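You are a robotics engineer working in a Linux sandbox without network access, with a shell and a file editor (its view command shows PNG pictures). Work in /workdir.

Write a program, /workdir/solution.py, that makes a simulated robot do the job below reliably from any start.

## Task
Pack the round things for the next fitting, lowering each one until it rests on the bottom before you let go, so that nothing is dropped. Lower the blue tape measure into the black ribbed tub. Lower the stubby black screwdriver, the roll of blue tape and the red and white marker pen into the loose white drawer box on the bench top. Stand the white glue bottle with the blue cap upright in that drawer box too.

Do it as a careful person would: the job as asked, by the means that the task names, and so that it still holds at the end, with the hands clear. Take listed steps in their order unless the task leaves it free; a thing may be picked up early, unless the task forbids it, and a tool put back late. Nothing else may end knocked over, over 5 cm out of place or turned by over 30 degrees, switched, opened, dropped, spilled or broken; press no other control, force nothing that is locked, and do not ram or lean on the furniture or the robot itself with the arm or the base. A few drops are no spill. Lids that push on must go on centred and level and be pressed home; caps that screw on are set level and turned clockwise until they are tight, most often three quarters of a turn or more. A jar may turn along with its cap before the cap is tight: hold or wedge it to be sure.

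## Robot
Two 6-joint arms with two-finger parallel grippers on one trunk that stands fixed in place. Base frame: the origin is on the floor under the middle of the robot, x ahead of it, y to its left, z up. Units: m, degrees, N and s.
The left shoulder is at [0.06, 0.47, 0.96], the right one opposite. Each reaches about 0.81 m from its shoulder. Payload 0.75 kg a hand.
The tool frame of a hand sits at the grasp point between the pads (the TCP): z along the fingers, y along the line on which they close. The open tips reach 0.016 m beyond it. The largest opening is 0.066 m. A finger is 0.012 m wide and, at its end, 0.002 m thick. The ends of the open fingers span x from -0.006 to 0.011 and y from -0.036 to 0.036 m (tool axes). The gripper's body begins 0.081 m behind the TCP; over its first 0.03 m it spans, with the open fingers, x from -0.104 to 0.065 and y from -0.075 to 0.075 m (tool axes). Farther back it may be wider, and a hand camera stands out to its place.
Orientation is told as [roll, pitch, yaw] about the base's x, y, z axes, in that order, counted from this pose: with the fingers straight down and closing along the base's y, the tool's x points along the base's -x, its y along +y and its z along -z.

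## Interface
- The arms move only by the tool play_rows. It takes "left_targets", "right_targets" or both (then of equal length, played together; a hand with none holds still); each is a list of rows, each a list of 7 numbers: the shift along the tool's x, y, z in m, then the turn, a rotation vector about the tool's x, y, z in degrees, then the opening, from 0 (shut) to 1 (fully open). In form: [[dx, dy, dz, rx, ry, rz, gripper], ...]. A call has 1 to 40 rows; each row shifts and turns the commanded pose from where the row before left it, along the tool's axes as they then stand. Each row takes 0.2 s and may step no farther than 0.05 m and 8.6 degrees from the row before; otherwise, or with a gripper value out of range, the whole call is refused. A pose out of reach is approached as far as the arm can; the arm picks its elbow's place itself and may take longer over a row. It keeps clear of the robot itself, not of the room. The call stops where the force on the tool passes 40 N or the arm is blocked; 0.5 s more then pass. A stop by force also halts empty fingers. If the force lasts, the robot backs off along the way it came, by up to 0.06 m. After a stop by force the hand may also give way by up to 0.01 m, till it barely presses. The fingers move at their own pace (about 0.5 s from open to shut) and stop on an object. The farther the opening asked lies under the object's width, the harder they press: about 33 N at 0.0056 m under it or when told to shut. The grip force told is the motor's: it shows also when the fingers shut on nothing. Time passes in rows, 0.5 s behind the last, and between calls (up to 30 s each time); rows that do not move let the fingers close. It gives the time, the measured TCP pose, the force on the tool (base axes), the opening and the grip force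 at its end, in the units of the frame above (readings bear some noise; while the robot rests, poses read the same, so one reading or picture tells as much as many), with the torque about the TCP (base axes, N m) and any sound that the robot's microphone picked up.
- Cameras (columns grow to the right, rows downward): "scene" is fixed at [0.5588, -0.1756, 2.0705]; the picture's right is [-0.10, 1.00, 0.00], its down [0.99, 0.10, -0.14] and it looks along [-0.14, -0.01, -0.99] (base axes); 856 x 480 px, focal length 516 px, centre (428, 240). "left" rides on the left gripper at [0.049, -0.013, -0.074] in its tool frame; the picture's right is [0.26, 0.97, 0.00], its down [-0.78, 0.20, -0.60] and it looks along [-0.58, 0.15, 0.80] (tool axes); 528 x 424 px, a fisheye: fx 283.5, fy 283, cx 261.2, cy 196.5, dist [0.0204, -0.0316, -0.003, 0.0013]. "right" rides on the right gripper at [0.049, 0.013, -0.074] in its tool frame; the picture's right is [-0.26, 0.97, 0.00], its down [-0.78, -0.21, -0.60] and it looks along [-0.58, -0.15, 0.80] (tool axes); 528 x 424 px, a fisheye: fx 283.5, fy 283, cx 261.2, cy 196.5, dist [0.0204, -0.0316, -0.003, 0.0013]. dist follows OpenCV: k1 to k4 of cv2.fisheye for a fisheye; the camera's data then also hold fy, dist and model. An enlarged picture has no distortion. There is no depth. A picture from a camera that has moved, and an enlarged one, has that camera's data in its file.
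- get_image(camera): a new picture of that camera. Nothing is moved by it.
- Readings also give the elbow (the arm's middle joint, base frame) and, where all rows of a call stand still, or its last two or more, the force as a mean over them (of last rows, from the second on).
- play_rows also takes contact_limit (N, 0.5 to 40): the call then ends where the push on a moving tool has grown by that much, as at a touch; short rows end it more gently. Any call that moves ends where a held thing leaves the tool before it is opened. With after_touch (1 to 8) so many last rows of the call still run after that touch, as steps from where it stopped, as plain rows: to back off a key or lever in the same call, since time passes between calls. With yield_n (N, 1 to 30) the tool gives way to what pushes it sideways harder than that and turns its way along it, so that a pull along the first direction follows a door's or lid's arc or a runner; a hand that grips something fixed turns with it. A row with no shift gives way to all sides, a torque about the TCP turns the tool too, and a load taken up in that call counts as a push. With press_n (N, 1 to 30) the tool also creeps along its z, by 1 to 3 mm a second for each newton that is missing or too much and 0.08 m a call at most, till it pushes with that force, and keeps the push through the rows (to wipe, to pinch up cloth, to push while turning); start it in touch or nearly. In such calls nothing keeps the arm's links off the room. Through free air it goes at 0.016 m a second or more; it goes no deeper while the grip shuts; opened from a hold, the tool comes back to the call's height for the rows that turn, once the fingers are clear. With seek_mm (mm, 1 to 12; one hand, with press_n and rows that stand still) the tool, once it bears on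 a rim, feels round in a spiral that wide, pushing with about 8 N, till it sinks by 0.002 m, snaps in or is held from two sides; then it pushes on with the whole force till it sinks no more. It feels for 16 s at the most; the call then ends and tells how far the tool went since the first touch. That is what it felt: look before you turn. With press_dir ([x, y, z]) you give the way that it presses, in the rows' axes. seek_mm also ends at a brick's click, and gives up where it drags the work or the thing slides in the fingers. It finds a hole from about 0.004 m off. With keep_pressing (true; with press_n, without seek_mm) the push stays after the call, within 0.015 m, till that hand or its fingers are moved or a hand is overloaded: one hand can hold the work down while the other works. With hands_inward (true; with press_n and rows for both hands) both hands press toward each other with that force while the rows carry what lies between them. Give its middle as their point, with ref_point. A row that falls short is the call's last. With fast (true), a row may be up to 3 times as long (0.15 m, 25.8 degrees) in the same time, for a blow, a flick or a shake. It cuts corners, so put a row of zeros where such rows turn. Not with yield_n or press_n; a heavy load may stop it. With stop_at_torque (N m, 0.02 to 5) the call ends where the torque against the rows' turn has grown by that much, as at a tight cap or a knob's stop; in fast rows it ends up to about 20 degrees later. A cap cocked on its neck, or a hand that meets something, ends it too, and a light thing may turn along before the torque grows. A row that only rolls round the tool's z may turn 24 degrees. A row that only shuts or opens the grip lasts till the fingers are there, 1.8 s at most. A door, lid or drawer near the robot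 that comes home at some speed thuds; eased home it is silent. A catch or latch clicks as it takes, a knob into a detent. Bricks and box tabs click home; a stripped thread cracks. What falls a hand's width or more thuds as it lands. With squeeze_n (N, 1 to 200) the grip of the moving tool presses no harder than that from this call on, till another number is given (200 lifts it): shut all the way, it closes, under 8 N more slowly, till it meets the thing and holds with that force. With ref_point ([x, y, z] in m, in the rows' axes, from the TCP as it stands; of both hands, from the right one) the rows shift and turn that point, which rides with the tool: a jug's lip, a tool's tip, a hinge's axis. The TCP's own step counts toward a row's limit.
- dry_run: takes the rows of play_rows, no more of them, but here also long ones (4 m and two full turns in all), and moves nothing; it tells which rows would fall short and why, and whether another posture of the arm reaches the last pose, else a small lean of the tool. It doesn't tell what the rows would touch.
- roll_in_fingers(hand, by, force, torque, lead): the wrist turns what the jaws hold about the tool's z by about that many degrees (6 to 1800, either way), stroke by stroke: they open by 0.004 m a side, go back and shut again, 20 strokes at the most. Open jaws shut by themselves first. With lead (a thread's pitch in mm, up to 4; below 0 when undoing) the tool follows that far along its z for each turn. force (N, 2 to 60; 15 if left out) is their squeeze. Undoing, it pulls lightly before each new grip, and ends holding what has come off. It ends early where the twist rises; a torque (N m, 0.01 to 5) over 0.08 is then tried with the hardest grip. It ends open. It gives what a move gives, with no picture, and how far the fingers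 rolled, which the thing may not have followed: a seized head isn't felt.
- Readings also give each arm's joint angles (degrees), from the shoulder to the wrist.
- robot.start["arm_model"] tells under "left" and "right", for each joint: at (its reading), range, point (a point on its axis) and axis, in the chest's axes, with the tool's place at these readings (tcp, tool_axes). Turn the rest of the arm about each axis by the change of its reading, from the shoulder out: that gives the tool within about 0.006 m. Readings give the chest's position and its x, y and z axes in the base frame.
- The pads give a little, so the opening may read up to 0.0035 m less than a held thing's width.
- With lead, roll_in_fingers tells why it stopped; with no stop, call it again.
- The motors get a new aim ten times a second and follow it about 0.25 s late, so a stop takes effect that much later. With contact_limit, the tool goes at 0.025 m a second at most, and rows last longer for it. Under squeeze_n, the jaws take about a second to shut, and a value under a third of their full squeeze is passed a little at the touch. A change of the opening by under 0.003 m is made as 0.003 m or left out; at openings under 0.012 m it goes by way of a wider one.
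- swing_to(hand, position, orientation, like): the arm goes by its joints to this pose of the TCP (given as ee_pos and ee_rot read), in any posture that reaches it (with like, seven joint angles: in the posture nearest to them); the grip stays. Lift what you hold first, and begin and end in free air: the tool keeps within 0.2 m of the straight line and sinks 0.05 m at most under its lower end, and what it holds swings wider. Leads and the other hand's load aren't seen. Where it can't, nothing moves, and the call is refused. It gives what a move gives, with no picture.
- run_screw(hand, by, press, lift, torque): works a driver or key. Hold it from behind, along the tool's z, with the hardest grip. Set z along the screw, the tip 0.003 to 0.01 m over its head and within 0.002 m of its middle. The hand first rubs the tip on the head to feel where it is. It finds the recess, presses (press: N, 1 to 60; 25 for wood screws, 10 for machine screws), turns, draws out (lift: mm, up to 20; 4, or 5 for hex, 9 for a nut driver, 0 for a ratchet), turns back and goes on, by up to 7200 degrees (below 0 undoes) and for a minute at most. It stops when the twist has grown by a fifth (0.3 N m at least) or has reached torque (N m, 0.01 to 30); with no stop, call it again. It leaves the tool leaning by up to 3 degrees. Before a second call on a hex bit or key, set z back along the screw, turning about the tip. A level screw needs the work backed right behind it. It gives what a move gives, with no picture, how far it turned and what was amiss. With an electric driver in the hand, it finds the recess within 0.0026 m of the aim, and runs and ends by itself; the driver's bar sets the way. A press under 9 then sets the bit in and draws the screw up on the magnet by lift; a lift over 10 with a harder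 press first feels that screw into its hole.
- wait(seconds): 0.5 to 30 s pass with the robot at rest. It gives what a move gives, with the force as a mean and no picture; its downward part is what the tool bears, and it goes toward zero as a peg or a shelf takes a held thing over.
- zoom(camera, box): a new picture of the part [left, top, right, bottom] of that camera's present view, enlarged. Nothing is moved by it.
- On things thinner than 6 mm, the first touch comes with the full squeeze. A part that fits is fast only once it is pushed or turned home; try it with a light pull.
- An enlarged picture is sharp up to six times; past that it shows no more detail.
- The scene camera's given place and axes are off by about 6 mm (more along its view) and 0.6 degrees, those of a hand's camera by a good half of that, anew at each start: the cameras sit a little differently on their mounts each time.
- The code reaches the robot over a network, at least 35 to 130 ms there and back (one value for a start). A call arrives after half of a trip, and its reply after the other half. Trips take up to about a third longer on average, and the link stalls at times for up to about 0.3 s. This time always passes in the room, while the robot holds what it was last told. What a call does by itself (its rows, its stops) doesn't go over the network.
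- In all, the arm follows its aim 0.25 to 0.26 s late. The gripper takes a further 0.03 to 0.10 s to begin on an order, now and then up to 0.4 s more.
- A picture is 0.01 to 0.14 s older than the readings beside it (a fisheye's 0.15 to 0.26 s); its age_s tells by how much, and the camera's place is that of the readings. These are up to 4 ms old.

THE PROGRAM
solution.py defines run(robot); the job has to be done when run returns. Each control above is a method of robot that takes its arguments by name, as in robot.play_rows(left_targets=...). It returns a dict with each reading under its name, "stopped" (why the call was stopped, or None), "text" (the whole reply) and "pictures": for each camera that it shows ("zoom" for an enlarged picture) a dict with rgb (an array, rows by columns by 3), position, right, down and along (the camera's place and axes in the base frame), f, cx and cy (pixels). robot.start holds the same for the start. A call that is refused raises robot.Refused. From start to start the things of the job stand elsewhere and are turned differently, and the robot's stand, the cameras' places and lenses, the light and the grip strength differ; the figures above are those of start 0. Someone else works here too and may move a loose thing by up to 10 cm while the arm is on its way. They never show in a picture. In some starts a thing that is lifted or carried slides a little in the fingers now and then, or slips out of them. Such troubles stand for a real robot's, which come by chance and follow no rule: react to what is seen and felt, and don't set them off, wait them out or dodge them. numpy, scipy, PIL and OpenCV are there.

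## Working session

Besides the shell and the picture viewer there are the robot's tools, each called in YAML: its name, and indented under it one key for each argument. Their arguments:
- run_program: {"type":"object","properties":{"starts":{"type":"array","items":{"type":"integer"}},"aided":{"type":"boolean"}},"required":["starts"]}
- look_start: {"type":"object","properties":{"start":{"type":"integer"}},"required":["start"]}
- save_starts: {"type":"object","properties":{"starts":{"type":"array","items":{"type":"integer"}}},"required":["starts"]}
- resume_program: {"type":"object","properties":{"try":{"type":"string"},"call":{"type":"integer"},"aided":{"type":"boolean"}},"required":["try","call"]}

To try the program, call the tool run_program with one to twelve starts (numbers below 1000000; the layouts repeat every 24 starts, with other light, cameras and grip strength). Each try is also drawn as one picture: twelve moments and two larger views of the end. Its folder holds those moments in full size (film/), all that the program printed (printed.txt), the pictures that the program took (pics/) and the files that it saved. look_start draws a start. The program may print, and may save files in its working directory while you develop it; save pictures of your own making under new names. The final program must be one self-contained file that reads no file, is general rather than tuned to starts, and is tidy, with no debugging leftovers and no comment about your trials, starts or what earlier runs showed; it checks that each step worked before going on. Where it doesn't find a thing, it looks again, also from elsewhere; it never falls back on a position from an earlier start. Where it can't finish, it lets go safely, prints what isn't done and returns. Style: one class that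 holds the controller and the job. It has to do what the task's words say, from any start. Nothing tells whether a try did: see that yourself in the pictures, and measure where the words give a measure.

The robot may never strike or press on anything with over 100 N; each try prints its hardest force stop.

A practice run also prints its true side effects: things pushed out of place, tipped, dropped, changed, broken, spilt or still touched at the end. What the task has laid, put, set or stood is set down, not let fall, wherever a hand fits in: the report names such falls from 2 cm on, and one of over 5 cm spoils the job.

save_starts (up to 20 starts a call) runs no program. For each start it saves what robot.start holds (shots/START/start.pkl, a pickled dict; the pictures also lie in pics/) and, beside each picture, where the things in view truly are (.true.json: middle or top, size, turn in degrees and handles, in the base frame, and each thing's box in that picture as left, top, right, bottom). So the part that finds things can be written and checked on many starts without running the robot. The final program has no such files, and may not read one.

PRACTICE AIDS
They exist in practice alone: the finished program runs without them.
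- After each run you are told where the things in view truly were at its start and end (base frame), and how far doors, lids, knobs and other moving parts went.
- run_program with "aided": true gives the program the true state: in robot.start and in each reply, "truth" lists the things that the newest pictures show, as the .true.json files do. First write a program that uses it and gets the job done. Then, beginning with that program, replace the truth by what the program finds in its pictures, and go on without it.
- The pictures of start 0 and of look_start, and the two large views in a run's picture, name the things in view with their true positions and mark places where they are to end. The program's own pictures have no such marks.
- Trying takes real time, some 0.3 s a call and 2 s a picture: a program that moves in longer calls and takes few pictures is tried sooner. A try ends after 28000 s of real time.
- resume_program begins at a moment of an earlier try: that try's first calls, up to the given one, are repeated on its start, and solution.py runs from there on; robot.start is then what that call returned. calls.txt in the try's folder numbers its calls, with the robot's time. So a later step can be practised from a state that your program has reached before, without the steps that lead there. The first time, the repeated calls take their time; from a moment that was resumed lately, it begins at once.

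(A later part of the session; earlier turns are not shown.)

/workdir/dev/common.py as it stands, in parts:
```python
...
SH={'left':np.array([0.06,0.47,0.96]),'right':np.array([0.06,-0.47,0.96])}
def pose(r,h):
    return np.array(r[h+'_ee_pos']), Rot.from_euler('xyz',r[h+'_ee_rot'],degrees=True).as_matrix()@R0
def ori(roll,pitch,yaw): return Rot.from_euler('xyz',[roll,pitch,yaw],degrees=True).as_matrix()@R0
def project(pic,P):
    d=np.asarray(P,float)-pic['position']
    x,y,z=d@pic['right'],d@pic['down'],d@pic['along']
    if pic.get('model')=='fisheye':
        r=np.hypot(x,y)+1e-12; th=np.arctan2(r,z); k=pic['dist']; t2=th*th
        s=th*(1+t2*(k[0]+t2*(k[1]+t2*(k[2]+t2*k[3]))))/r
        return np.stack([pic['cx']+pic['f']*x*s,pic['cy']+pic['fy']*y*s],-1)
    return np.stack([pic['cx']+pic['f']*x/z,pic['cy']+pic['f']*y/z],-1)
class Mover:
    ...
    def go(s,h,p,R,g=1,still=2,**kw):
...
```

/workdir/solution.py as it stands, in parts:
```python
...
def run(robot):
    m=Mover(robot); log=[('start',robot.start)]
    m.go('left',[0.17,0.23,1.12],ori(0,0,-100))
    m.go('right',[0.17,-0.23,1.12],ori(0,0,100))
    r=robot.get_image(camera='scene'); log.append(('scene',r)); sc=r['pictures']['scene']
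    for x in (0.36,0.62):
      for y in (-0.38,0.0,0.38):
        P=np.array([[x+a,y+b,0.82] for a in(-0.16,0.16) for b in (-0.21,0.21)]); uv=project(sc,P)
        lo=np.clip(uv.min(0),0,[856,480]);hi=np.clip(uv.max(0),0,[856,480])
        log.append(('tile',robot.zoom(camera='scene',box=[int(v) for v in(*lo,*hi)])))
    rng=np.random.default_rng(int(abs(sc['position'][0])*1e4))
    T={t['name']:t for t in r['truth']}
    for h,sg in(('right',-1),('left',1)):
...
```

run_program:
  starts: [0,9,10]
  aided: true

```text
start 0: the program ran to its end; ended at 141 s after 106 calls; force stops 0; side effects: none; picture: runs/004_start0/film.png
truly, at the start (base frame, m): tape measure middle [0.579, -0.294, 0.853], turned 94.0 degrees; ribbed tub middle [0.382, -0.168, 0.855], turned -4.0 degrees; stubby screwdriver middle [0.455, -0.418, 0.836], turned 84.0 degrees; drawer box middle [0.65, 0.05, 0.87], turned -90.0 degrees; masking tape middle [0.359, 0.338, 0.832], turned -177.0 degrees; marker pen middle [0.352, 0.017, 0.829], turned -23.0 degrees; glue bottle middle [0.523, 0.384, 0.902], turned -99.0 degrees; glue bottle cap middle [0.523, 0.384, 0.976], turned -99.0 degrees
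truly, at the end (base frame, m): tape measure middle [0.579, -0.294, 0.853], turned 94.0 degrees; ribbed tub middle [0.382, -0.168, 0.855], turned -4.0 degrees; stubby screwdriver middle [0.455, -0.418, 0.836], turned 84.0 degrees; drawer box middle [0.65, 0.05, 0.87], turned -90.0 degrees; masking tape middle [0.359, 0.338, 0.832], turned -177.0 degrees; marker pen middle [0.352, 0.017, 0.829], turned -23.0 degrees; glue bottle middle [0.523, 0.384, 0.902], turned -99.0 degrees; glue bottle cap middle [0.523, 0.384, 0.976], turned -99.0 degrees
truly, parts that move: right release lever of the drawer box slides from 0 (shut) to 4 (open) mm: -0 at the start, -0 to -0 on the way, -0 at the end; first runner screw slides from 0 (shut) to 12 (open) mm: 0 at the start, 0 to 0 on the way, 0 at the end; second runner screw slides from 0 (shut) to 12 (open) mm: 0 at the start, 0 to 0 on the way, 0 at the end; first nail slides from 0 (shut) to 14 (open) mm: 0 at the start, 0 to 0 on the way, 0 at the end; second nail slides from 0 (shut) to 14 (open) mm: 0 at the start, 0 to 0 on the way, 0 at the end; third runner screw slides from 0 (shut) to 12 (open) mm: 0 at the start, 0 to 0 on the way, 0 at the end; left release lever of the drawer box slides from 0 (shut) to 4 (open) mm: -0 at the start, -0 to -0 on the way, -0 at the end

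start 9: the program ran to its end; ended at 134 s after 97 calls; force stops 0; side effects: none; picture: runs/004_start9/film.png
truly, at the start (base frame, m): tape measure middle [0.445, -0.28, 0.853], turned 67.0 degrees; ribbed tub middle [0.309, -0.081, 0.855], turned -5.0 degrees; stubby screwdriver middle [0.315, -0.33, 0.836], turned 141.0 degrees; drawer box middle [0.678, 0.096, 0.87], turned 86.0 degrees; masking tape middle [0.411, 0.349, 0.832], turned 87.0 degrees; marker pen middle [0.377, 0.156, 0.829], turned -124.0 degrees; glue bottle middle [0.425, 0.549, 0.902], turned -149.0 degrees; glue bottle cap middle [0.425, 0.549, 0.976], turned -149.0 degrees
truly, at the end (base frame, m): tape measure middle [0.445, -0.28, 0.853], turned 67.0 degrees; ribbed tub middle [0.309, -0.081, 0.855], turned -5.0 degrees; stubby screwdriver middle [0.315, -0.33, 0.836], turned 141.0 degrees; drawer box middle [0.678, 0.096, 0.87], turned 86.0 degrees; masking tape middle [0.411, 0.349, 0.832], turned 87.0 degrees; marker pen middle [0.377, 0.156, 0.829], turned -124.0 degrees; glue bottle middle [0.425, 0.549, 0.902], turned -149.0 degrees; glue bottle cap middle [0.425, 0.549, 0.976], turned -149.0 degrees
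truly, parts that move: first nail slides from 0 (shut) to 14 (open) mm: 0 at the start, 0 to 0 on the way, 0 at the end; left release lever of the drawer box slides from 0 (shut) to 4 (open) mm: -0 at the start, -0 to -0 on the way, -0 at the end; first runner screw slides from 0 (shut) to 12 (open) mm: 0 at the start, 0 to 0 on the way, 0 at the end; second runner screw slides from 0 (shut) to 12 (open) mm: 0 at the start, 0 to 0 on the way, 0 at the end; third runner screw slides from 0 (shut) to 12 (open) mm: 0 at the start, 0 to 0 on the way, 0 at the end; drill chuck turns from 0 (shut) to 360 (open) degrees: 0 at the start, 0 to 0 on the way, 0 at the end; second nail slides from 0 (shut) to 14 (open) mm: 0 at the start, 0 to 0 on the way, 0 at the end; third nail slides from 0 (shut) to 14 (open) mm: 0 at the start, 0 to 0 on the way, 0 at the end

start 10: the program ran to its end; ended at 130 s after 97 calls; force stops 0; side effects: none; picture: runs/004_start10/film.png
truly, at the start (base frame, m): tape measure middle [0.415, -0.214, 0.853], turned -125.0 degrees; ribbed tub middle [0.259, -0.051, 0.855], turned 80.0 degrees; stubby screwdriver middle [0.219, -0.241, 0.836], turned 87.0 degrees; drawer box middle [0.55, 0.1, 0.87], turned -90.0 degrees; masking tape middle [0.251, 0.252, 0.832], turned -85.0 degrees; marker pen middle [0.243, 0.106, 0.829], turned -73.0 degrees; glue bottle middle [0.276, 0.439, 0.902], turned -72.0 degrees; glue bottle cap middle [0.276, 0.439, 0.976], turned -72.0 degrees
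truly, at the end (base frame, m): tape measure middle [0.415, -0.214, 0.853], turned -125.0 degrees; ribbed tub middle [0.259, -0.051, 0.855], turned 80.0 degrees; stubby screwdriver middle [0.219, -0.241, 0.836], turned 87.0 degrees; drawer box middle [0.55, 0.1, 0.87], turned -90.0 degrees; masking tape middle [0.251, 0.252, 0.832], turned -85.0 degrees; marker pen middle [0.243, 0.106, 0.829], turned -73.0 degrees; glue bottle middle [0.276, 0.439, 0.902], turned -72.0 degrees; glue bottle cap middle [0.276, 0.439, 0.976], turned -72.0 degrees
truly, parts that move: first runner screw slides from 0 (shut) to 12 (open) mm: 0 at the start, 0 to 0 on the way, 0 at the end; second runner screw slides from 0 (shut) to 12 (open) mm: 0 at the start, 0 to 0 on the way, 0 at the end; third runner screw slides from 0 (shut) to 12 (open) mm: 0 at the start, 0 to 0 on the way, 0 at the end; right release lever of the drawer box slides from 0 (shut) to 4 (open) mm: -0 at the start, -0 to -0 on the way, -0 at the end; first nail slides from 0 (shut) to 14 (open) mm: 0 at the start, 0 to 0 on the way, 0 at the end; drill chuck turns from 0 (shut) to 360 (open) degrees: 0 at the start, 0 to 0 on the way, 0 at the end; second nail slides from 0 (shut) to 14 (open) mm: 0 at the start, 0 to 0 on the way, 0 at the end; left release lever of the drawer box slides from 0 (shut) to 4 (open) mm: -0 at the start, -0 to -0 on the way, -0 at the end
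```

```bash
cd /workdir; cat > dev/grip.py <<'EOF'
from common import *
log=pickle.load(open('/workdir/runs/004_start0/log.pkl','rb'))
outs=[]
for e in log:
    if e[0]!='grip': continue
    rr,z=e[1],e[2]['pictures']['zoom']
    p,R=pose(rr,'right'); print(p,rr['right_ee_rot'],rr['right_joint angles'],rr['stopped'])
    # rectify in tool plane facing camera
    v=z['position']-p; ax=0 if abs(R[:,1]@v)>abs(R[:,0]@v) else 1
    a=np.arange(-0.13,0.13,0.0005); b=np.arange(-0.26,0.04,0.0005)
    A,B=np.meshgrid(a,b); P=p+A[...,None]*R[:,ax]+B[...,None]*R[:,2]
    uv=project(z,P).astype(np.float32)
    im=cv2.remap(z['rgb'],uv[...,0],uv[...,1],cv2.INTER_LINEAR)
    im=(255*(im/255.)**0.55).astype(np.uint8)
    for t in np.arange(-0.12,0.13,0.04):
        u=int((t+0.13)/0.0005); cv2.line(im,(u,0),(u,600),(255,255,0),1); cv2.putText(im,'xy'[ax]+f'{t:.2f}',(u-20,10),0,0.4,(255,0,0),1)
    for t in np.arange(-0.24,0.04,0.04):
        u=int((t+0.26)/0.0005); cv2.line(im,(0,u),(520,u),(255,255,0),1); cv2.putText(im,f'{t:.2f}',(0,u),0,0.4,(255,0,0),1)
    print('view in tool',R.T@v)
    outs.append(im)
cv2.imwrite('/workdir/viz/g.png',np.vstack([np.hstack(outs[:2]),np.hstack(outs[2:])])[...,::-1])
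EOF
cd dev; python3 grip.py
```

```text
[ 0.6006 -0.1941  1.3913] [-17.7, -87.6, 42.7] [28.0, 23.3, 0.0, 28.0, -4.5, 41.1, 2.8] None
view in tool [-0.6778432   0.02578969 -0.05714559]
[ 0.6009 -0.1942  1.3922] [-20.3, -87.8, 45.4] [28.0, 23.3, 0.0, 28.0, -4.5, 40.9, 2.7] None
view in tool [-0.67717366  0.02567288 -0.05464423]
[ 0.6042 -0.1929  1.3899] [87.8, -1.1, -64.8] [27.8, 24.6, 0.0, 26.1, -3.9, 41.6, 91.9] None
view in tool [ 0.02191166  0.67934994 -0.05983603]
[ 0.6054 -0.1942  1.3889] [-87.5, 0.6, 114.8] [27.8, 25.0, 0.0, 25.5, -4.7, 42.2, -87.1] None
view in tool [-0.02929156 -0.67979017 -0.06421377]
```

View /workdir/viz/g.png

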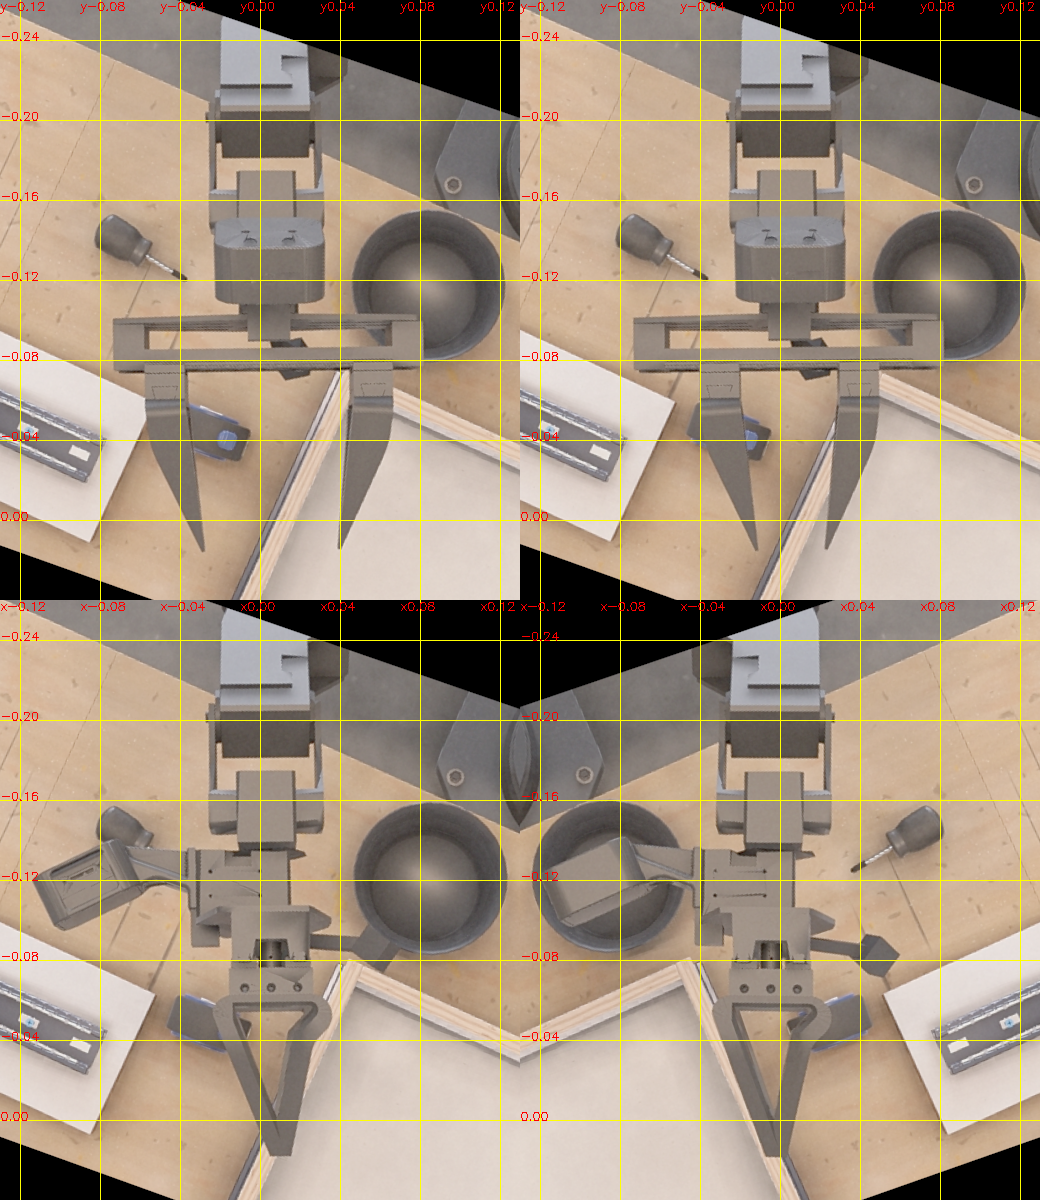

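```bash
cd /workdir; cat > dev/reg.py <<'EOF'
from common import *
from scipy.optimize import least_squares
X0,Y0,RES,NX,NY=0.05,-0.75,0.001,850,1500
def grid(z=0.82):
    X,Y=np.meshgrid(X0+RES*np.arange(NX),Y0+RES*np.arange(NY),indexing='ij')
    return np.stack([X,Y,np.full_like(X,z)],-1)
def ortho(pics):
    G=grid(); out=np.zeros((NX,NY,3),np.uint8)
    for p in pics:
        uv=(project(p,G)-0.5).astype(np.float32); h,w=p['rgb'].shape[:2]
        ok=(uv[...,0]>1)&(uv[...,0]<w-2)&(uv[...,1]>1)&(uv[...,1]<h-2)
        im=cv2.remap(p['rgb'],uv[...,0],uv[...,1],cv2.INTER_LINEAR); out[ok]=im[ok]
    return out
def wood(im):
    f=cv2.GaussianBlur(im.astype(np.float32),(0,0),2)+1
    r,g,b=f[...,0],f[...,1],f[...,2]
    return (r>60)&(b/r<0.76)&(g/r>0.55)&(g/r<0.95)&(g>b*1.08)
def feat(im,m,s1=1.2,s2=5):
    L=np.log(im[...,1].astype(np.float32)+im[...,2]*0.5+8); m=m.astype(np.float32)
    G=lambda a,s:cv2.GaussianBlur(a,(0,0),s)
    d=(G(L*m,s1)/(G(m,s1)+1e-4)-G(L*m,s2)/(G(m,s2)+1e-4))*m
    e=np.sqrt(G(d*d,12)/(G(m,12)+1e-3))+0.004
    return np.tanh(d/e/2)
def campose(p): return p['position'].copy(),Rot.from_matrix(np.stack([p['right'],p['down'],p['along']],1)).as_matrix()
def withpose(p,c,R): return {**p,'position':c,'right':R[:,0],'down':R[:,1],'along':R[:,2]}
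def register(ref,pic,c,R,verbose=False):
    c0,R0_=c.copy(),R.copy()
    for it,(S,W) in enumerate(((40,28),(10,20),(4,16))):
        h=c[2]-0.82; rad=int(min(0.35,1.6*h)/RES)
        i0=int((c[0]-X0)/RES); j0=int((c[1]-Y0)/RES)
        ia,ib,ja,jb=max(0,i0-rad),min(NX,i0+rad),max(0,j0-rad),min(NY,j0+rad)
        G=GRID[ia:ib,ja:jb]; q=withpose(pic,c,R)
        uv=(project(q,G)-0.5).astype(np.float32)
        im=cv2.remap(pic['rgb'],uv[...,0],uv[...,1],cv2.INTER_LINEAR)
        m=cv2.erode(wood(im).astype(np.uint8),np.ones((7,7),np.uint8),borderValue=0)>0
        F=feat(im,m)
        A=[];B=[];sc=[]
        for i in range(W,F.shape[0]-W,W):
            for j in range(W,F.shape[1]-W,W):
                if m[i-W:i+W,j-W:j+W].mean()<0.6: continue
                a,b=i+ia,j+ja
                if a-W-S<0 or b-W-S<0 or a+W+S>NX or b+W+S>NY: continue
                r=cv2.matchTemplate(ref[a-W-S:a+W+S,b-W-S:b+W+S],F[i-W:i+W,j-W:j+W],cv2.TM_CCORR_NORMED)
                _,v,_,(x,y)=cv2.minMaxLoc(r)
                if not(0<x<2*S and 0<y<2*S) or v<0.15: continue
                dx=0.5*(r[y,x-1]-r[y,x+1])/(r[y,x-1]-2*v+r[y,x+1]-1e-9); dy=0.5*(r[y-1,x]-r[y+1,x])/(r[y-1,x]-2*v+r[y+1,x]-1e-9)
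                P=G[i,j]-[RES/2,RES/2,0]
                A.append(P-c);B.append(P+[(y+dy-S)*RES,(x+dx-S)*RES,0]);sc.append(v)
        if len(A)<8: return None
        D=np.array(A)@R; B=np.array(B); sc=np.array(sc)
        def res(x,idx=slice(None)):
            d=D[idx]@(Rot.from_rotvec(x[3:]).as_matrix()@R).T; cc=c+x[:3]
            return ((cc+d*((0.82-cc[2])/d[:,2:]))-B[idx])[:,:2]
        x=np.zeros(6)
        if it==0:
            eps=1e-4; r0=res(x); J=np.stack([(res(np.eye(6)[k]*eps)-r0)/eps for k in range(6)],-1)
            rng=np.random.default_rng(0); best=-1; pr=np.diag(1/np.array([.015]*3+[.07]*3)**2)*0.002**2
            for _ in range(400):
                s=rng.choice(len(D),3,replace=False,p=sc**3/(sc**3).sum()); Js=J[s].reshape(-1,6)
                y=-np.linalg.solve(Js.T@Js+pr,Js.T@r0[s].ravel())
                n=(np.linalg.norm(r0+J@y,axis=1)<0.004).sum()
                if n>best: best,x=n,y
        o=least_squares(lambda x:res(x).ravel(),x,loss='cauchy',f_scale=0.0015 if it==0 else 0.0006,x_scale=[1,1,1,5,5,5])
        e=np.linalg.norm(res(o.x),axis=1); inl=e<0.0015
        c=c+o.x[:3]; R=Rot.from_rotvec(o.x[3:]).as_matrix()@R
        if verbose: print('  ',it,len(A),inl.sum(),np.round(np.median(sc),2),np.round(np.median(e)*1e3,2))
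    cov=np.linalg.inv(o.jac.T@o.jac+1e-9*np.eye(6))*0.0006**2
    return c,R,inl.sum(),len(A),np.median(sc),np.sqrt(np.diag(cov))
GRID=grid()
if __name__=='__main__':
  for run in sys.argv[1:]:
    log=pickle.load(open(f'/workdir/runs/{run}/log.pkl','rb'))
    O=ortho([e[1]['pictures']['scene'] for e in log if e[0]=='scene']+[e[1]['pictures']['zoom'] for e in log if e[0]=='tile'])
    m=cv2.erode(wood(O).astype(np.uint8),np.ones((7,7),np.uint8))>0
    ref=feat(O,m)
    cv2.imwrite('/workdir/viz/o.png',np.vstack([O[100:650,:,::-1],np.repeat((ref[100:650]*127+128).astype(np.uint8)[...,None],3,2)]))
    out=[]
    for e in log:
        if e[0] not in SH: continue
        h=e[0]; pic=e[2]['pictures'][h]; c,R=campose(pic); t=time.time()
        o=register(ref,pic,c,R)
        if o is None: print(h,'fail'); continue
        p,Rt=pose(e[1],h); dR=o[1]@R.T; tcp=o[0]+dR@(p-c)
        print(h[0],np.round(p,2),np.round(e[1][h+'_joint angles']).astype(int)[[0,1,3,4,5,6]],'dp',np.round((tcp-p)*1e3,1),'dr',np.round(np.degrees(Rot.from_matrix(dR).as_rotvec()),1),o[2],o[3],round(float(o[4]),2),'sd',np.round(o[5][2]*1e3,1),np.round(np.degrees(o[5][3:5]),1))
        out.append((h,e[1],c,R,o))
    pickle.dump(out,open(f'/workdir/runs/{run}/reg.pkl','wb'))
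EOF
cd dev; time python3 reg.py 004_start0
```

```text
Traceback (most recent call last):
  File "/workdir/dev/reg.py", line 81, in <module>
    o=register(ref,pic,c,R)
  File "/workdir/dev/reg.py", line 43, in register
    r=cv2.matchTemplate(ref[a-W-S:a+W+S,b-W-S:b+W+S],F[i-W:i+W,j-W:j+W],cv2.TM_CCORR_NORMED)
cv2.error: OpenCV(4.12.0) /io/opencv/modules/imgproc/src/templmatch.cpp:1168: error: (-215:Assertion failed) (depth == CV_8U || depth == CV_32F) && type == _templ.type() && _img.dims() <= 2 in function 'matchTemplate'


real	0m1.189s
user	0m1.082s
sys	0m0.257s
```

View /workdir/viz/o.png

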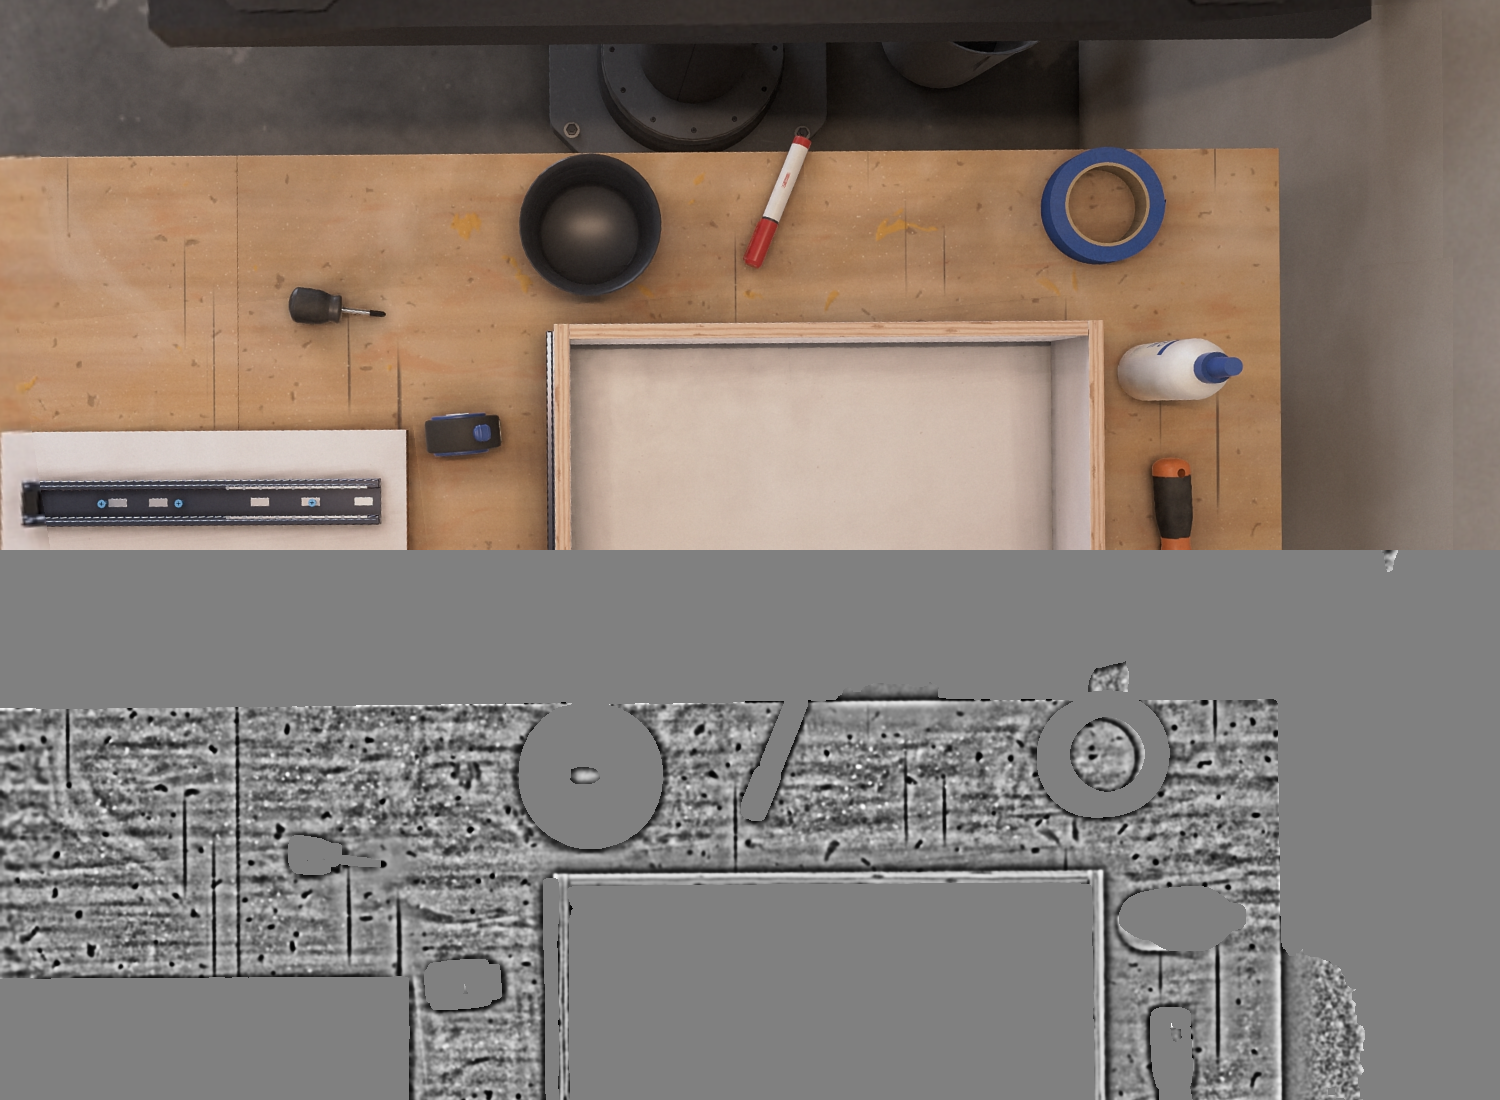

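```bash
cd /workdir/dev; sed -i 's/return np.tanh(d\/e\/2)/return np.tanh(d\/e\/2).astype(np.float32)/' reg.py; time python3 reg.py 004_start0 004_start9 004_start10
```

```text
r [ 0.42 -0.11  1.02] [ 48  12  86 -13  55  26] dp [-5.8 11.6  5. ] dr [ 0.5 -0.7  2.9] 105 115 0.85 sd 0.3 [0.1 0.1]
r [ 0.48 -0.19  1.  ] [ 42  14  89 -24  56  50] dp [-4.2 13.6  5. ] dr [0.7 0.  3.2] 127 148 0.83 sd 0.5 [0.1 0.1]
r [ 0.36 -0.07  1.01] [ 53  32  52  -1  96 -63] dp [-2.6  9.5  4.3] dr [2.  0.  3.3] 139 150 0.83 sd 0.5 [0.1 0.2]
r [ 0.5  -0.33  1.03] [22 13 80 -9 77 35] dp [ 0.4 12.9  4.8] dr [ 1.2 -0.6  3.3] 255 297 0.85 sd 0.2 [0. 0.]
r [ 0.38 -0.22  1.01] [ 39  10  88  -1  84 -58] dp [-1.9  9.8  4.9] dr [ 1.7 -0.6  3.1] 116 129 0.75 sd 0.4 [0.1 0.1]
r [ 0.54 -0.39  1.04] [  9  27  56  -1  97 -77] dp [0.9 8.5 4.2] dr [ 1.2 -1.6  3.3] 227 281 0.74 sd 0.2 [0.1 0. ]
r [ 0.34 -0.08  1.04] [54 27 57 -1 98 37] dp [-3.7 14.   4.6] dr [2.  0.4 3.3] 262 292 0.84 sd 0.1 [0. 0.]
r [ 0.4  -0.17  1.02] [42 21 68 -1 93 31] dp [-1.3 13.7  4.1] dr [ 2.  -0.   3.2] 331 366 0.86 sd 0.1 [0. 0.]
r [ 0.45 -0.3   1.  ] [26  5 96 -5 67 16] dp [-0.7 12.2  5. ] dr [ 1.  -0.9  3. ] 243 275 0.85 sd 0.1 [0. 0.]
r [ 0.41 -0.27  1.03] [34  2 95 -9 74 36] dp [-1.6 13.6  4.1] dr [ 1.2 -0.4  3.2] 325 351 0.86 sd 0.1 [0. 0.]
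r [ 0.34 -0.08  1.  ] [ 59   8  97 -16  49  30] dp [-6.  11.2  5. ] dr [ 0.6 -0.4  2.8] 143 152 0.86 sd 0.3 [0.  0.1]
r [ 0.41 -0.11  1.  ] [ 42  22  72   8  75 -38] dp [-3.4  9.3  5.4] dr [ 1.7 -1.6  2.7] 91 97 0.79 sd 0.5 [0.1 0.2]
right fail
r [ 0.44 -0.27  0.99] [ 39   3 105 -28  56  61] dp [-3.2 14.1  3.2] dr [0.6 0.3 3.1] 212 231 0.85 sd 0.2 [0. 0.]
l [0.54 0.2  1.03] [ 23  22  70  20  64 -41] dp [3.2 7.7 2.5] dr [ 0.2 -0.3  0.7] 44 58 0.76 sd 0.6 [0.2 0.2]
l [0.49 0.38 1.04] [11 18 70  1 93 53] dp [ 4.7 15.9 -5. ] dr [0.2 0.1 0.2] 175 203 0.78 sd 0.5 [0.2 0. ]
l [0.29 0.05 1.01] [61 23 66  0 90 79] dp [11.4 11.3 -4.1] dr [0.2 0.5 0.3] 166 189 0.81 sd 0.4 [0.1 0.1]
l [0.44 0.12 1.03] [44 23 64 -1 80  6] dp [ 14.3   9.2 -11.1] dr [-1.5  1.  -0.5] 55 71 0.73 sd 0.4 [0.1 0.3]
left fail
l [0.44 0.12 1.01] [ 42  36  45   0 100  15] dp [11.1  6.5 -5.2] dr [0.3 0.7 0.2] 142 183 0.72 sd 0.1 [0.  0.1]
l [0.34 0.16 1.03] [ 47  12  81   0  88 -47] dp [ 2.7  0.4 -4.6] dr [0.6 0.3 0.2] 168 182 0.79 sd 0.4 [0.1 0.1]
l [0.31 0.14 1.01] [53 11 86  0 84 76] dp [ 9.1 12.8 -4. ] dr [0.2 0.2 0.2] 191 220 0.79 sd 0.4 [0.  0.1]
l [0.49 0.39 1.05] [ 10  14  73   1  92 -26] dp [ 6.9  6.5 -3.7] dr [0.2 0.4 0.2] 188 234 0.73 sd 0.2 [0.1 0.1]
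l [0.4  0.38 1.04] [ 10 -10 105   8  73 -30] dp [ 6.7  5.  -2.4] dr [0.3 0.3 0.1] 175 206 0.76 sd 0.4 [0.1 0.1]
left fail
l [0.33 0.16 1.03] [ 48  10  83   0  88 -10] dp [ 8.4  2.5 -4.3] dr [0.4 0.6 0.2] 215 242 0.77 sd 0.3 [0.  0.1]
l [0.33 0.25 1.03] [38 -1 98  0 84 44] dp [ 8.1 11.5 -4.5] dr [0.1 0.1 0.1] 218 254 0.76 sd 0.1 [0.  0.1]
l [0.33 0.18 1.04] [ 38  -9 109  20  56 -42] dp [ 5.8  0.2 -2. ] dr [0.3 0.3 0.1] 107 115 0.75 sd 0.8 [0.1 0.1]
r [ 0.28 -0.11  1.04] [ 59  -6 106  -1  50   2] dp [-5.6  8.5  6.1] dr [-1.7 -3.1  3.7] 138 181 0.63 sd 0.3 [0.1 0.1]
r [ 0.35 -0.4   0.99] [ 12  -9 113   1  77  58] dp [1.1 4.1 4.8] dr [-1.5 -0.5  4.5] 302 344 0.77 sd 0.2 [0.  0.1]
r [ 0.45 -0.37  1.02] [  9  -7 112  17  49 -32] dp [-6.5  7.7  3.7] dr [-3.7 -1.7  3.7] 70 101 0.62 sd 0.8 [0.1 0.1]
r [ 0.29 -0.28  1.04] [ 39 -11 106   0  85  69] dp [2.  6.  4.6] dr [-1.  -1.1  4.2] 331 357 0.7 sd 0.2 [0.  0.1]
r [ 0.47 -0.17  1.04] [35 10 87  4 53 -6] dp [-5.2  9.   4.5] dr [-2.9 -2.4  3.6] 79 105 0.66 sd 0.5 [0.1 0.1]
r [ 0.49 -0.36  1.03] [14 17 72  1 90 49] dp [2.4 5.2 4.4] dr [-1.5 -0.3  3.9] 296 345 0.75 sd 0.2 [0. 0.]
r [ 0.32 -0.11  1.01] [ 50   9  89  10  72 -42] dp [-4.9  7.   5. ] dr [-1.3 -2.4  4. ] 117 156 0.68 sd 0.5 [0.1 0.1]
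r [ 0.57 -0.37  1.01] [  6  15  86  17  54 -34] dp [-18.  -21.8 -29.2] dr [ 3.3 -5.   1.3] 11 50 0.38 sd 0.7 [0.2 0.2]
r [ 0.35 -0.03  1.01] [60 25 64 -9 78 38] dp [-2.5 10.8  6.3] dr [-1.5 -1.8  3.9] 233 279 0.71 sd 0.2 [0.  0.1]
r [ 0.48 -0.24  0.98] [ 29  25  70   1  86 -34] dp [-3.1  5.6  3.5] dr [-1.  -1.1  4. ] 95 122 0.73 sd 0.2 [0.1 0.1]
r [ 0.46 -0.38  0.99] [  7   4 100  12  67 -48] dp [-4.3  5.4  2.4] dr [-2.4 -1.1  4.3] 165 217 0.69 sd 0.2 [0.1 0. ]
r [ 0.48 -0.31  1.  ] [ 14   4 102  22  51 -44] dp [-6.7  4.9  0.8] dr [-2.6 -2.3  3.9] 94 139 0.62 sd 0.4 [0.1 0.1]
r [ 0.33 -0.24  0.99] [ 40   0 103   0  77 -33] dp [-3.1  7.3  4.4] dr [-1.4 -1.4  4.4] 205 228 0.72 sd 0.3 [0.  0.1]
r [ 0.32 -0.24  1.03] [ 46 -11 108  -8  71  35] dp [-0.5  8.9  6.1] dr [-1.9 -1.3  4.1] 332 377 0.71 sd 0.2 [0. 0.]
l [0.39 0.42 1.05] [ 8 -5 98  0 87 25] dp [-2.9  3.5  1.8] dr [-4.1  0.4 -0.7] 319 375 0.67 sd 0.1 [0. 0.]
l [0.42 0.38 1.03] [  9  -6 103  10  71 -39] dp [-2.3  7.2  2.7] dr [-3.6  0.1 -0.6] 270 322 0.67 sd 0.1 [0. 0.]
l [0.56 0.16 0.98] [ 29  42  41   7  85 -24] dp [-4.3  7.9 -0.8] dr [-3.6  1.3 -1.2] 66 82 0.71 sd 1.5 [0.2 0.2]
l [0.35 0.08 1.02] [53 27 61  0 94  3] dp [-5.   7.4  1.5] dr [-2.4  3.3 -0.9] 208 254 0.71 sd 0.3 [0.  0.2]
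l [0.51 0.34 1.  ] [ 20   5 100 -12  47  25] dp [-2.2  8.3 -1.2] dr [-2.7  1.1  0.1] 176 210 0.66 sd 0.3 [0.1 0.1]
l [0.45 0.17 1.01] [38 30 58  0 94 19] dp [-4.   5.9  0.8] dr [-3.1  2.5 -1. ] 212 285 0.65 sd 0.1 [0.  0.1]
l [0.46 0.08 0.99] [46 34 54 -5 79 20] dp [-5.2  7.4 -0. ] dr [-2.5  2.3 -0.9] 118 150 0.65 sd 0.2 [0.  0.2]
l [0.46 0.15 1.05] [ 39  35  41   0 104 -48] dp [-3.6  7.6  2. ] dr [-2.5  2.2 -1.7] 163 195 0.7 sd 0.5 [0.1 0.1]
l [0.48 0.12 1.02] [42 31 54 -6 83 26] dp [-4.2  6.8 -0.3] dr [-2.6  2.5 -1.2] 80 118 0.54 sd 0.3 [0.1 0.3]
l [0.42 0.1  1.  ] [ 49  12  91 -11  48  22] dp [-0.1  9.6 -0.8] dr [-1.8  3.3  0. ] 84 113 0.65 sd 0.5 [0.1 0.3]
l [0.51 0.29 1.04] [24 15 74 -7 76 30] dp [-3.   5.7 -0.1] dr [-3.2  1.4 -0.9] 177 213 0.64 sd 0.4 [0.1 0.1]
l [0.42 0.1  0.99] [46 36 51  0 96 58] dp [-5.1  5.5  1.3] dr [-3.   2.5 -1. ] 233 267 0.71 sd 0.1 [0.  0.1]
l [0.3  0.09 1.04] [58 18 70  0 93 -8] dp [-6.   7.6  1.7] dr [-2.   3.4 -0.9] 217 256 0.7 sd 0.4 [0.  0.1]
l [0.57 0.39 1.  ] [ 15  15  87 -20  54  43] dp [-1.6  8.3 -2.7] dr [-3.   1.1 -0.2] 207 248 0.68 sd 0.3 [0.1 0.1]
r [ 0.28 -0.04  1.03] [62 26 58  0 95 32] dp [ 6.2 25.7 -3.7] dr [-0.4 -1.6  2. ] 187 222 0.8 sd 0.1 [0.  0.1]
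r [ 0.28 -0.3   0.99] [ 37 -13 117   0  77   0] dp [ 7.8 24.8 -2.4] dr [-0.6 -1.3  2.2] 333 359 0.87 sd 0.2 [0. 0.]
r [ 0.33 -0.15  1.03] [49  2 95  1 68 -5] dp [ 6.6 23.1 -2.7] dr [-0.7 -1.7  2.1] 89 105 0.79 sd 0.4 [0.1 0.1]
r [ 0.43 -0.2   1.01] [ 37   2 102  -4  46   9] dp [ 5.9 25.3 -3.4] dr [-1.4 -2.   1.9] 101 124 0.82 sd 1.1 [0.1 0.1]
r [ 0.47 -0.13  1.02] [ 37  26  61   7  79 -25] dp [ 6.3 23.1 -1.9] dr [-0.9 -1.6  1.7] 126 167 0.81 sd 0.2 [0.1 0.1]
r [ 0.49 -0.28  1.02] [23 24 64  1 93 52] dp [ 8.5 27.1 -1.1] dr [-0.7 -1.2  1.8] 330 392 0.84 sd 0.2 [0. 0.]
r [ 0.4  -0.41  1.01] [ 14  -9 110  -6  67  30] dp [ 7.3 28.  -2.7] dr [-1.4 -1.   2.1] 303 356 0.84 sd 0.1 [0. 0.]
r [ 0.37 -0.02  0.99] [ 60  20  81 -13  52  27] dp [-13.5  19.  -10.3] dr [ 0.9 -4.7 -1.1] 12 22 0.59 sd 4.9 [0.8 1.2]
r [ 0.35 -0.14  0.99] [ 49  17  80   0  84 -40] dp [ 8.1 21.8 -2. ] dr [-0.5 -1.3  2.1] 121 151 0.72 sd 0.3 [0.1 0.1]
r [ 0.4  -0.12  1.01] [ 44   8  94   7  50 -12] dp [ 5.5 23.4 -2.5] dr [-1.2 -2.   1.8] 95 108 0.8 sd 0.4 [0.1 0.1]
r [ 0.41 -0.31  1.03] [ 28  -2 100  -8  71  36] dp [ 7.4 27.3 -2.1] dr [-1.2 -1.4  2.3] 241 273 0.85 sd 0.2 [0. 0.]
r [ 0.42 -0.17  1.04] [ 40  24  59   1  96 -28] dp [ 7.3 24.2 -2.1] dr [-0.8 -1.3  1.7] 152 184 0.81 sd 0.3 [0.1 0.1]
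r [ 0.39 -0.29  1.03] [ 24  -4 102  10  71 -37] dp [ 6.8 23.4 -2. ] dr [-1.  -1.5  1.8] 156 197 0.75 sd 0.3 [0.1 0.1]
r [ 0.47 -0.14  1.05] [ 36  26  56   9  85 -36] dp [ 6.8 22.2 -2.2] dr [-0.8 -1.5  1.6] 120 139 0.82 sd 0.3 [0.1 0.1]
l [0.56 0.36 1.  ] [12 33 53  1 95 58] dp [ 5.5 15.6  6. ] dr [-1.8 -1.4 -0.3] 206 268 0.62 sd 0.3 [0.1 0. ]
l [0.3  0.21 1.04] [ 50 -10 107  -6  70  25] dp [-1.7 19.3  5.1] dr [-2.1  0.1 -0.1] 138 181 0.62 sd 0.2 [0.1 0.1]
l [0.35 0.05 0.99] [ 56  34  54   0  94 -78] dp [ 8.3 24.9  6.5] dr [-2.1 -0.1 -0.2] 68 83 0.63 sd 0.8 [0.1 0.3]
l [0.36 0.04 1.01] [ 48  19  78  22  64 -51] dp [ 33.3  -0.6 -26. ] dr [-4.   2.6 -5. ] 11 12 0.51 sd 7.2 [0.9 0.8]
l [0.38 0.3  1.02] [ 28   2  96   0  82 -71] dp [ 6.  27.3  6.4] dr [-2.4 -0.8  0.3] 58 117 0.55 sd 0.4 [0.1 0.1]
l [0.41 0.35 1.04] [ 18  -8 104   0  70   3] dp [-0.9 21.   6. ] dr [-2.1 -1.3 -0.1] 153 192 0.6 sd 0.4 [0.1 0.1]
l [0.41 0.28 1.04] [ 36  -8 108 -18  55  38] dp [-3.2 18.8  1.4] dr [-1.9 -0.7 -0.4] 106 139 0.55 sd 0.9 [0.1 0.1]
l [0.45 0.28 1.03] [ 26  16  76   0  88 -12] dp [ 1.5 22.3  6.3] dr [-2.2 -0.7 -0.1] 155 200 0.62 sd 0.1 [0.1 0.1]
l [0.47 0.16 1.  ] [ 37  36  47   0  99 -69] dp [-3.6 14.4 18.8] dr [ 0.2 -3.7 -1.6] 26 33 0.63 sd 3.3 [0.3 0.7]
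l [0.34 0.22 1.  ] [42  4 95  0 81 72] dp [11.6 14.3  3. ] dr [-2.5  2.6  0.2] 50 102 0.54 sd 0.9 [0.2 0.1]
l [0.34 0.29 1.01] [ 34 -14 116  -1  63   6] dp [-0.6 20.7  5.5] dr [-2.1 -0.6  0.1] 175 228 0.61 sd 0.2 [0.  0.1]
l [0.32 0.18 1.04] [48  5 88  0 87 59] dp [ 0.2 14.8  6.5] dr [-2.3  0.  -0.1] 114 150 0.56 sd 0.2 [0.1 0.2]
l [0.38 0.09 0.99] [ 50  29  62   0  90 -40] dp [ 0.5 25.9  8.1] dr [-2.2 -1.2  0. ] 48 69 0.59 sd 1.2 [0.2 0.3]
l [0.56 0.37 1.03] [  8  24  64   9  82 -35] dp [ 2.7 24.2  6. ] dr [-1.5 -1.3  0.2] 80 97 0.57 sd 1.2 [0.3 0.3]
real	0m32.744s
user	0m32.459s
sys	0m0.575s
```

```bash
cd /workdir/dev; cat > kin.py <<'EOF'
from common import *
from scipy.optimize import least_squares
def chain(model,q):
    R=np.eye(3);t=np.zeros(3);ax=[];pt=[]
    for i in range(7):
        a=np.array(model['axis'][i]);p=np.array(model['point'][i])+[0,0,0.96]
        if i==2: continue
        ax.append(R@a);pt.append(R@p+t)
        Ri=Rot.from_rotvec(a*np.radians(q[i]-model['at'][i])).as_matrix()
        t=R@(p-Ri@p)+t;R=R@Ri
    return R@(np.array(model['tcp'])+[0,0,0.96])+t,np.array(ax),np.array(pt)
if __name__=='__main__':
 for run in ['004_start0','004_start9','004_start10']:
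  log=pickle.load(open(f'/workdir/runs/{run}/log.pkl','rb')); am=log[0][1]['arm_model']
  D=[d for d in pickle.load(open(f'/workdir/runs/{run}/reg.pkl','rb')) if d[4][2]>90]
  for variant in range(4):
    A=[];b=[]
    for h,r,c,R,o in D:
        tcp,ax,pt=chain(am[h],r[h+'_joint angles']); p,Rt=pose(r,h)
        dR=o[1]@R.T; dr=Rot.from_matrix(dR).as_rotvec(); dp=o[0]+dR@(p-c)-p
        J=np.vstack([np.cross(ax,p-pt).T,ax.T]); cols=[];sd=[]
        own=[J[:,k]*0.04 for k in range(6)]
        own+=[np.r_[Rt[:,k],0,0,0]*0.004 for k in range(3)]+[np.r_[np.cross(Rt[:,k],p-c),Rt[:,k]]*0.006 for k in range(3)]
        if variant>=1:
            com=[pt[2]*0.5+pt[1]*0.5,pt[4]*0.5+pt[2]*0.5,pt[4]*0.6+p*0.4]; ms=[0.8,0.8,1.0]
            for k,first in((1,0),(2,1),(3,2),(4,2)):
                tau=sum(ax[k]@np.cross(com[i]-pt[k],[0,0,-9.8*ms[i]]) for i in range(first,3))
                own.append(J[:,k]*tau*(0.003 if k<3 else 0.02))
        if variant>=2:
            own+=[np.r_[np.eye(3)[k],0,0,0]*0.004 for k in range(3)]+[np.r_[np.cross(np.eye(3)[k],p-SH[h]),np.eye(3)[k]]*0.01 for k in range(2)]
        if variant>=3:
            q=np.radians(np.array(r[h+'_joint angles']))[[0,1,3,4,5,6]]-[0.6,0.2,1.5,0,1.3,0]
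            own+=[J[:,k]*q[k]*0.01 for k in range(6)]
        own=np.array(own).T; Z=np.zeros_like(own)
        d=p-[0.4,0,0.82]
        sh=np.array([[1,0,0,0,0,0],[0,1,0,0,0,0],[-d[1],d[0],0,0,0,1],[*d,0,0,0],[0,0,0.2,0,0,0]]).T*0.012
        W=np.r_[[1e3]*3,[1/0.004]*3]
        A.append(np.hstack([own,Z,sh] if h=='left' else [Z,own,sh])*W[:,None]);b.append(np.r_[dp,dr]*W)
    A=np.vstack(A);b=np.hstack(b);x=np.linalg.solve(A.T@A+np.eye(A.shape[1]),A.T@b)
    res=((b-A@x).reshape(-1,6)/W)*np.r_[[1e3]*3,[57.3]*3]
    n=own.shape[1]
    print(run,variant,len(D),'rms',np.round(res.std(0),2),'max',np.round(abs(res).max(0),1),'|x|',round(x@x,1))
    if variant==1: print('   L',np.round(x[:6]*0.04*57.3,1),np.round(x[6:9]*4,1),np.round(x[12:16],1),'R',np.round(x[n:n+6]*.04*57.3,1),np.round(x[n+6:n+9]*4,1),np.round(x[n+12:n+16],1),np.round(x[-5:]*12,1))
EOF
python3 kin.py
```

```text
004_start0 0 23 rms [0.42 0.31 0.48 0.1  0.16 0.04] max [0.8 0.8 1.3 0.2 0.3 0.1] |x| 10.0
004_start0 1 23 rms [0.43 0.32 0.49 0.09 0.16 0.04] max [0.8 0.7 1.4 0.2 0.3 0.1] |x| 10.1
   L [-0.7 -0.1  0.2 -0.1 -0.  -0.4] [-7.9  1.7  2.7] [ 0.1  0.2 -0.1  0.1] R [ 0.1 -0.1 -0.   1.2 -1.7 -3.1] [ 0.8  2.4 -4. ] [ 0.1  0.1  0.2 -0.1] [-0.8  3.5 -1.8  0.7  1.6]
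004_start0 2 23 rms [0.42 0.29 0.47 0.08 0.13 0.04] max [0.9 0.6 1.2 0.2 0.3 0.1] |x| 10.9
004_start0 3 23 rms [0.4  0.25 0.46 0.07 0.13 0.04] max [0.9 0.6 1.1 0.2 0.3 0.1] |x| 11.3
004_start9 0 22 rms [0.59 0.56 0.68 0.16 0.15 0.07] max [1.2 1.3 2.2 0.4 0.3 0.1] |x| 11.1
004_start9 1 22 rms [0.6  0.55 0.67 0.16 0.14 0.07] max [1.2 1.4 2.2 0.4 0.3 0.2] |x| 11.3
   L [-1.1 -0.2  0.1  3.6 -0.1 -1.7] [ 1.7  0.1 -1.1] [ 0.1  0.   0.  -0.4] R [ 0.5  0.1 -0.1 -1.7 -0.2 -3.6] [-1.2  3.4 -4.4] [-0.  -0.1  0.2 -0.1] [-1.8  7.3 -4.   6.7 -6.9]
004_start9 2 22 rms [0.55 0.54 0.51 0.16 0.15 0.06] max [1.  1.3 1.6 0.3 0.4 0.1] |x| 11.1
004_start9 3 22 rms [0.54 0.54 0.49 0.16 0.15 0.05] max [1.1 1.3 1.6 0.3 0.4 0.1] |x| 11.4
004_start10 0 19 rms [0.39 0.52 0.76 0.15 0.13 0.09] max [1.1 0.9 1.7 0.4 0.3 0.2] |x| 14.5
004_start10 1 19 rms [0.4  0.53 0.77 0.15 0.13 0.09] max [1.2 0.9 1.7 0.4 0.3 0.2] |x| 14.8
   L [-0.4  0.  -0.4  1.6 -1.4 -0.9] [ 7.  -2.  -6.9] [ 0.   0.2 -0.2 -0.1] R [ 0.1 -0.2  0.4 -1.3 -0.9 -1.5] [ 2.6  2.1 -1. ] [ 0.   0.  -0.2 -0.1] [ 5.4 25.8  5.1 -4.9 -5.1]
004_start10 2 19 rms [0.35 0.47 0.61 0.09 0.11 0.08] max [0.9 1.  1.3 0.2 0.2 0.2] |x| 15.3
004_start10 3 19 rms [0.29 0.42 0.6  0.08 0.09 0.07] max [0.6 0.9 1.3 0.2 0.2 0.2] |x| 15.9
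```

```bash
cd /workdir; cat > solution.py <<'EOF'
import sys; sys.path.insert(0,'/workdir/dev')
from common import *
def run(robot):
    m=Mover(robot); h='right'
    def show(tag,r):
        print(tag,r['clock'],r[h+'_ee_pos'],r[h+'_ee_rot'],r.get(h+'_mean force',r[h+'_wrist_force']),[r[h+'_joint angles'][i] for i in (1,3,5)],r['stopped'])
    def extra(r): print('   TEXT',[l for l in r['text'].split('\n') if not l.startswith(('left_','right_','chest','clock'))])
    m.go('left',[0.17,0.23,1.12],ori(0,0,-100))
    show('a',m.go(h,[0.38,-0.55,1.0],ori(0,0,0),0.3))
    show('a',m.go(h,[0.38,-0.55,0.87],ori(0,0,0),0.3))
    for lim in (3,6):
        r=robot.play_rows(right_targets=[[0,0,0.004,0,0,0,0.3]]*15,contact_limit=lim); show('touch',r); extra(r)
        show('wait',robot.wait(seconds=0.5))
        r=robot.play_rows(right_targets=[[0,0,-0.025,0,0,0,0.3]]*2+[[0,0,0,0,0,0,0.3]]*2); show('up50',r)
        r=robot.swing_to(hand=h,position=[0.38,-0.55,0.95],orientation=[0,0,0],like=r[h+'_joint angles']); show('swing',r); extra(r)
        m.cmd[h]=(np.array([0.38,-0.55,0.95]),ori(0,0,0))
        show('a',m.go(h,[0.38,-0.55,0.87],ori(0,0,0),0.3))
    for z in np.arange(0.85,0.815,-0.004): show(f'step {z:.3f}',m.go(h,[0.38,-0.55,z],ori(0,0,0),0.3))
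    for z in np.arange(0.824,0.855,0.005): show(f'step {z:.3f}',m.go(h,[0.38,-0.55,z],ori(0,0,0),0.3))
    m.go(h,[0.38,-0.55,1.0],ori(0,0,0),0.3)
    d=np.array([np.cos(0.65),np.sin(0.65),0])
    for rr in (0.5,0.53,0.55,0.56,0.57,0.575):
        show(f'r {rr}',m.go(h,SH[h]+d*rr+[0,0,-0.015],ori(0,0,37),0.3))
    for rr in (0.56,0.5):
        show(f'r {rr}',m.go(h,SH[h]+d*rr+[0,0,-0.015],ori(0,0,37),0.3))
    for z in (0.02,-0.03,-0.06,-0.08,-0.05,0.0):
        show(f'lean z {0.96+z}',m.go(h,SH[h]+d*0.675+[0,0,z],ori(0,-30,37),0.3))
    r=robot.dry_run(right_targets=[[-0.1,0,0,0,0,0,0.3]]); print(r['text'],r.keys())
EOF
```

```text
(no output)
```

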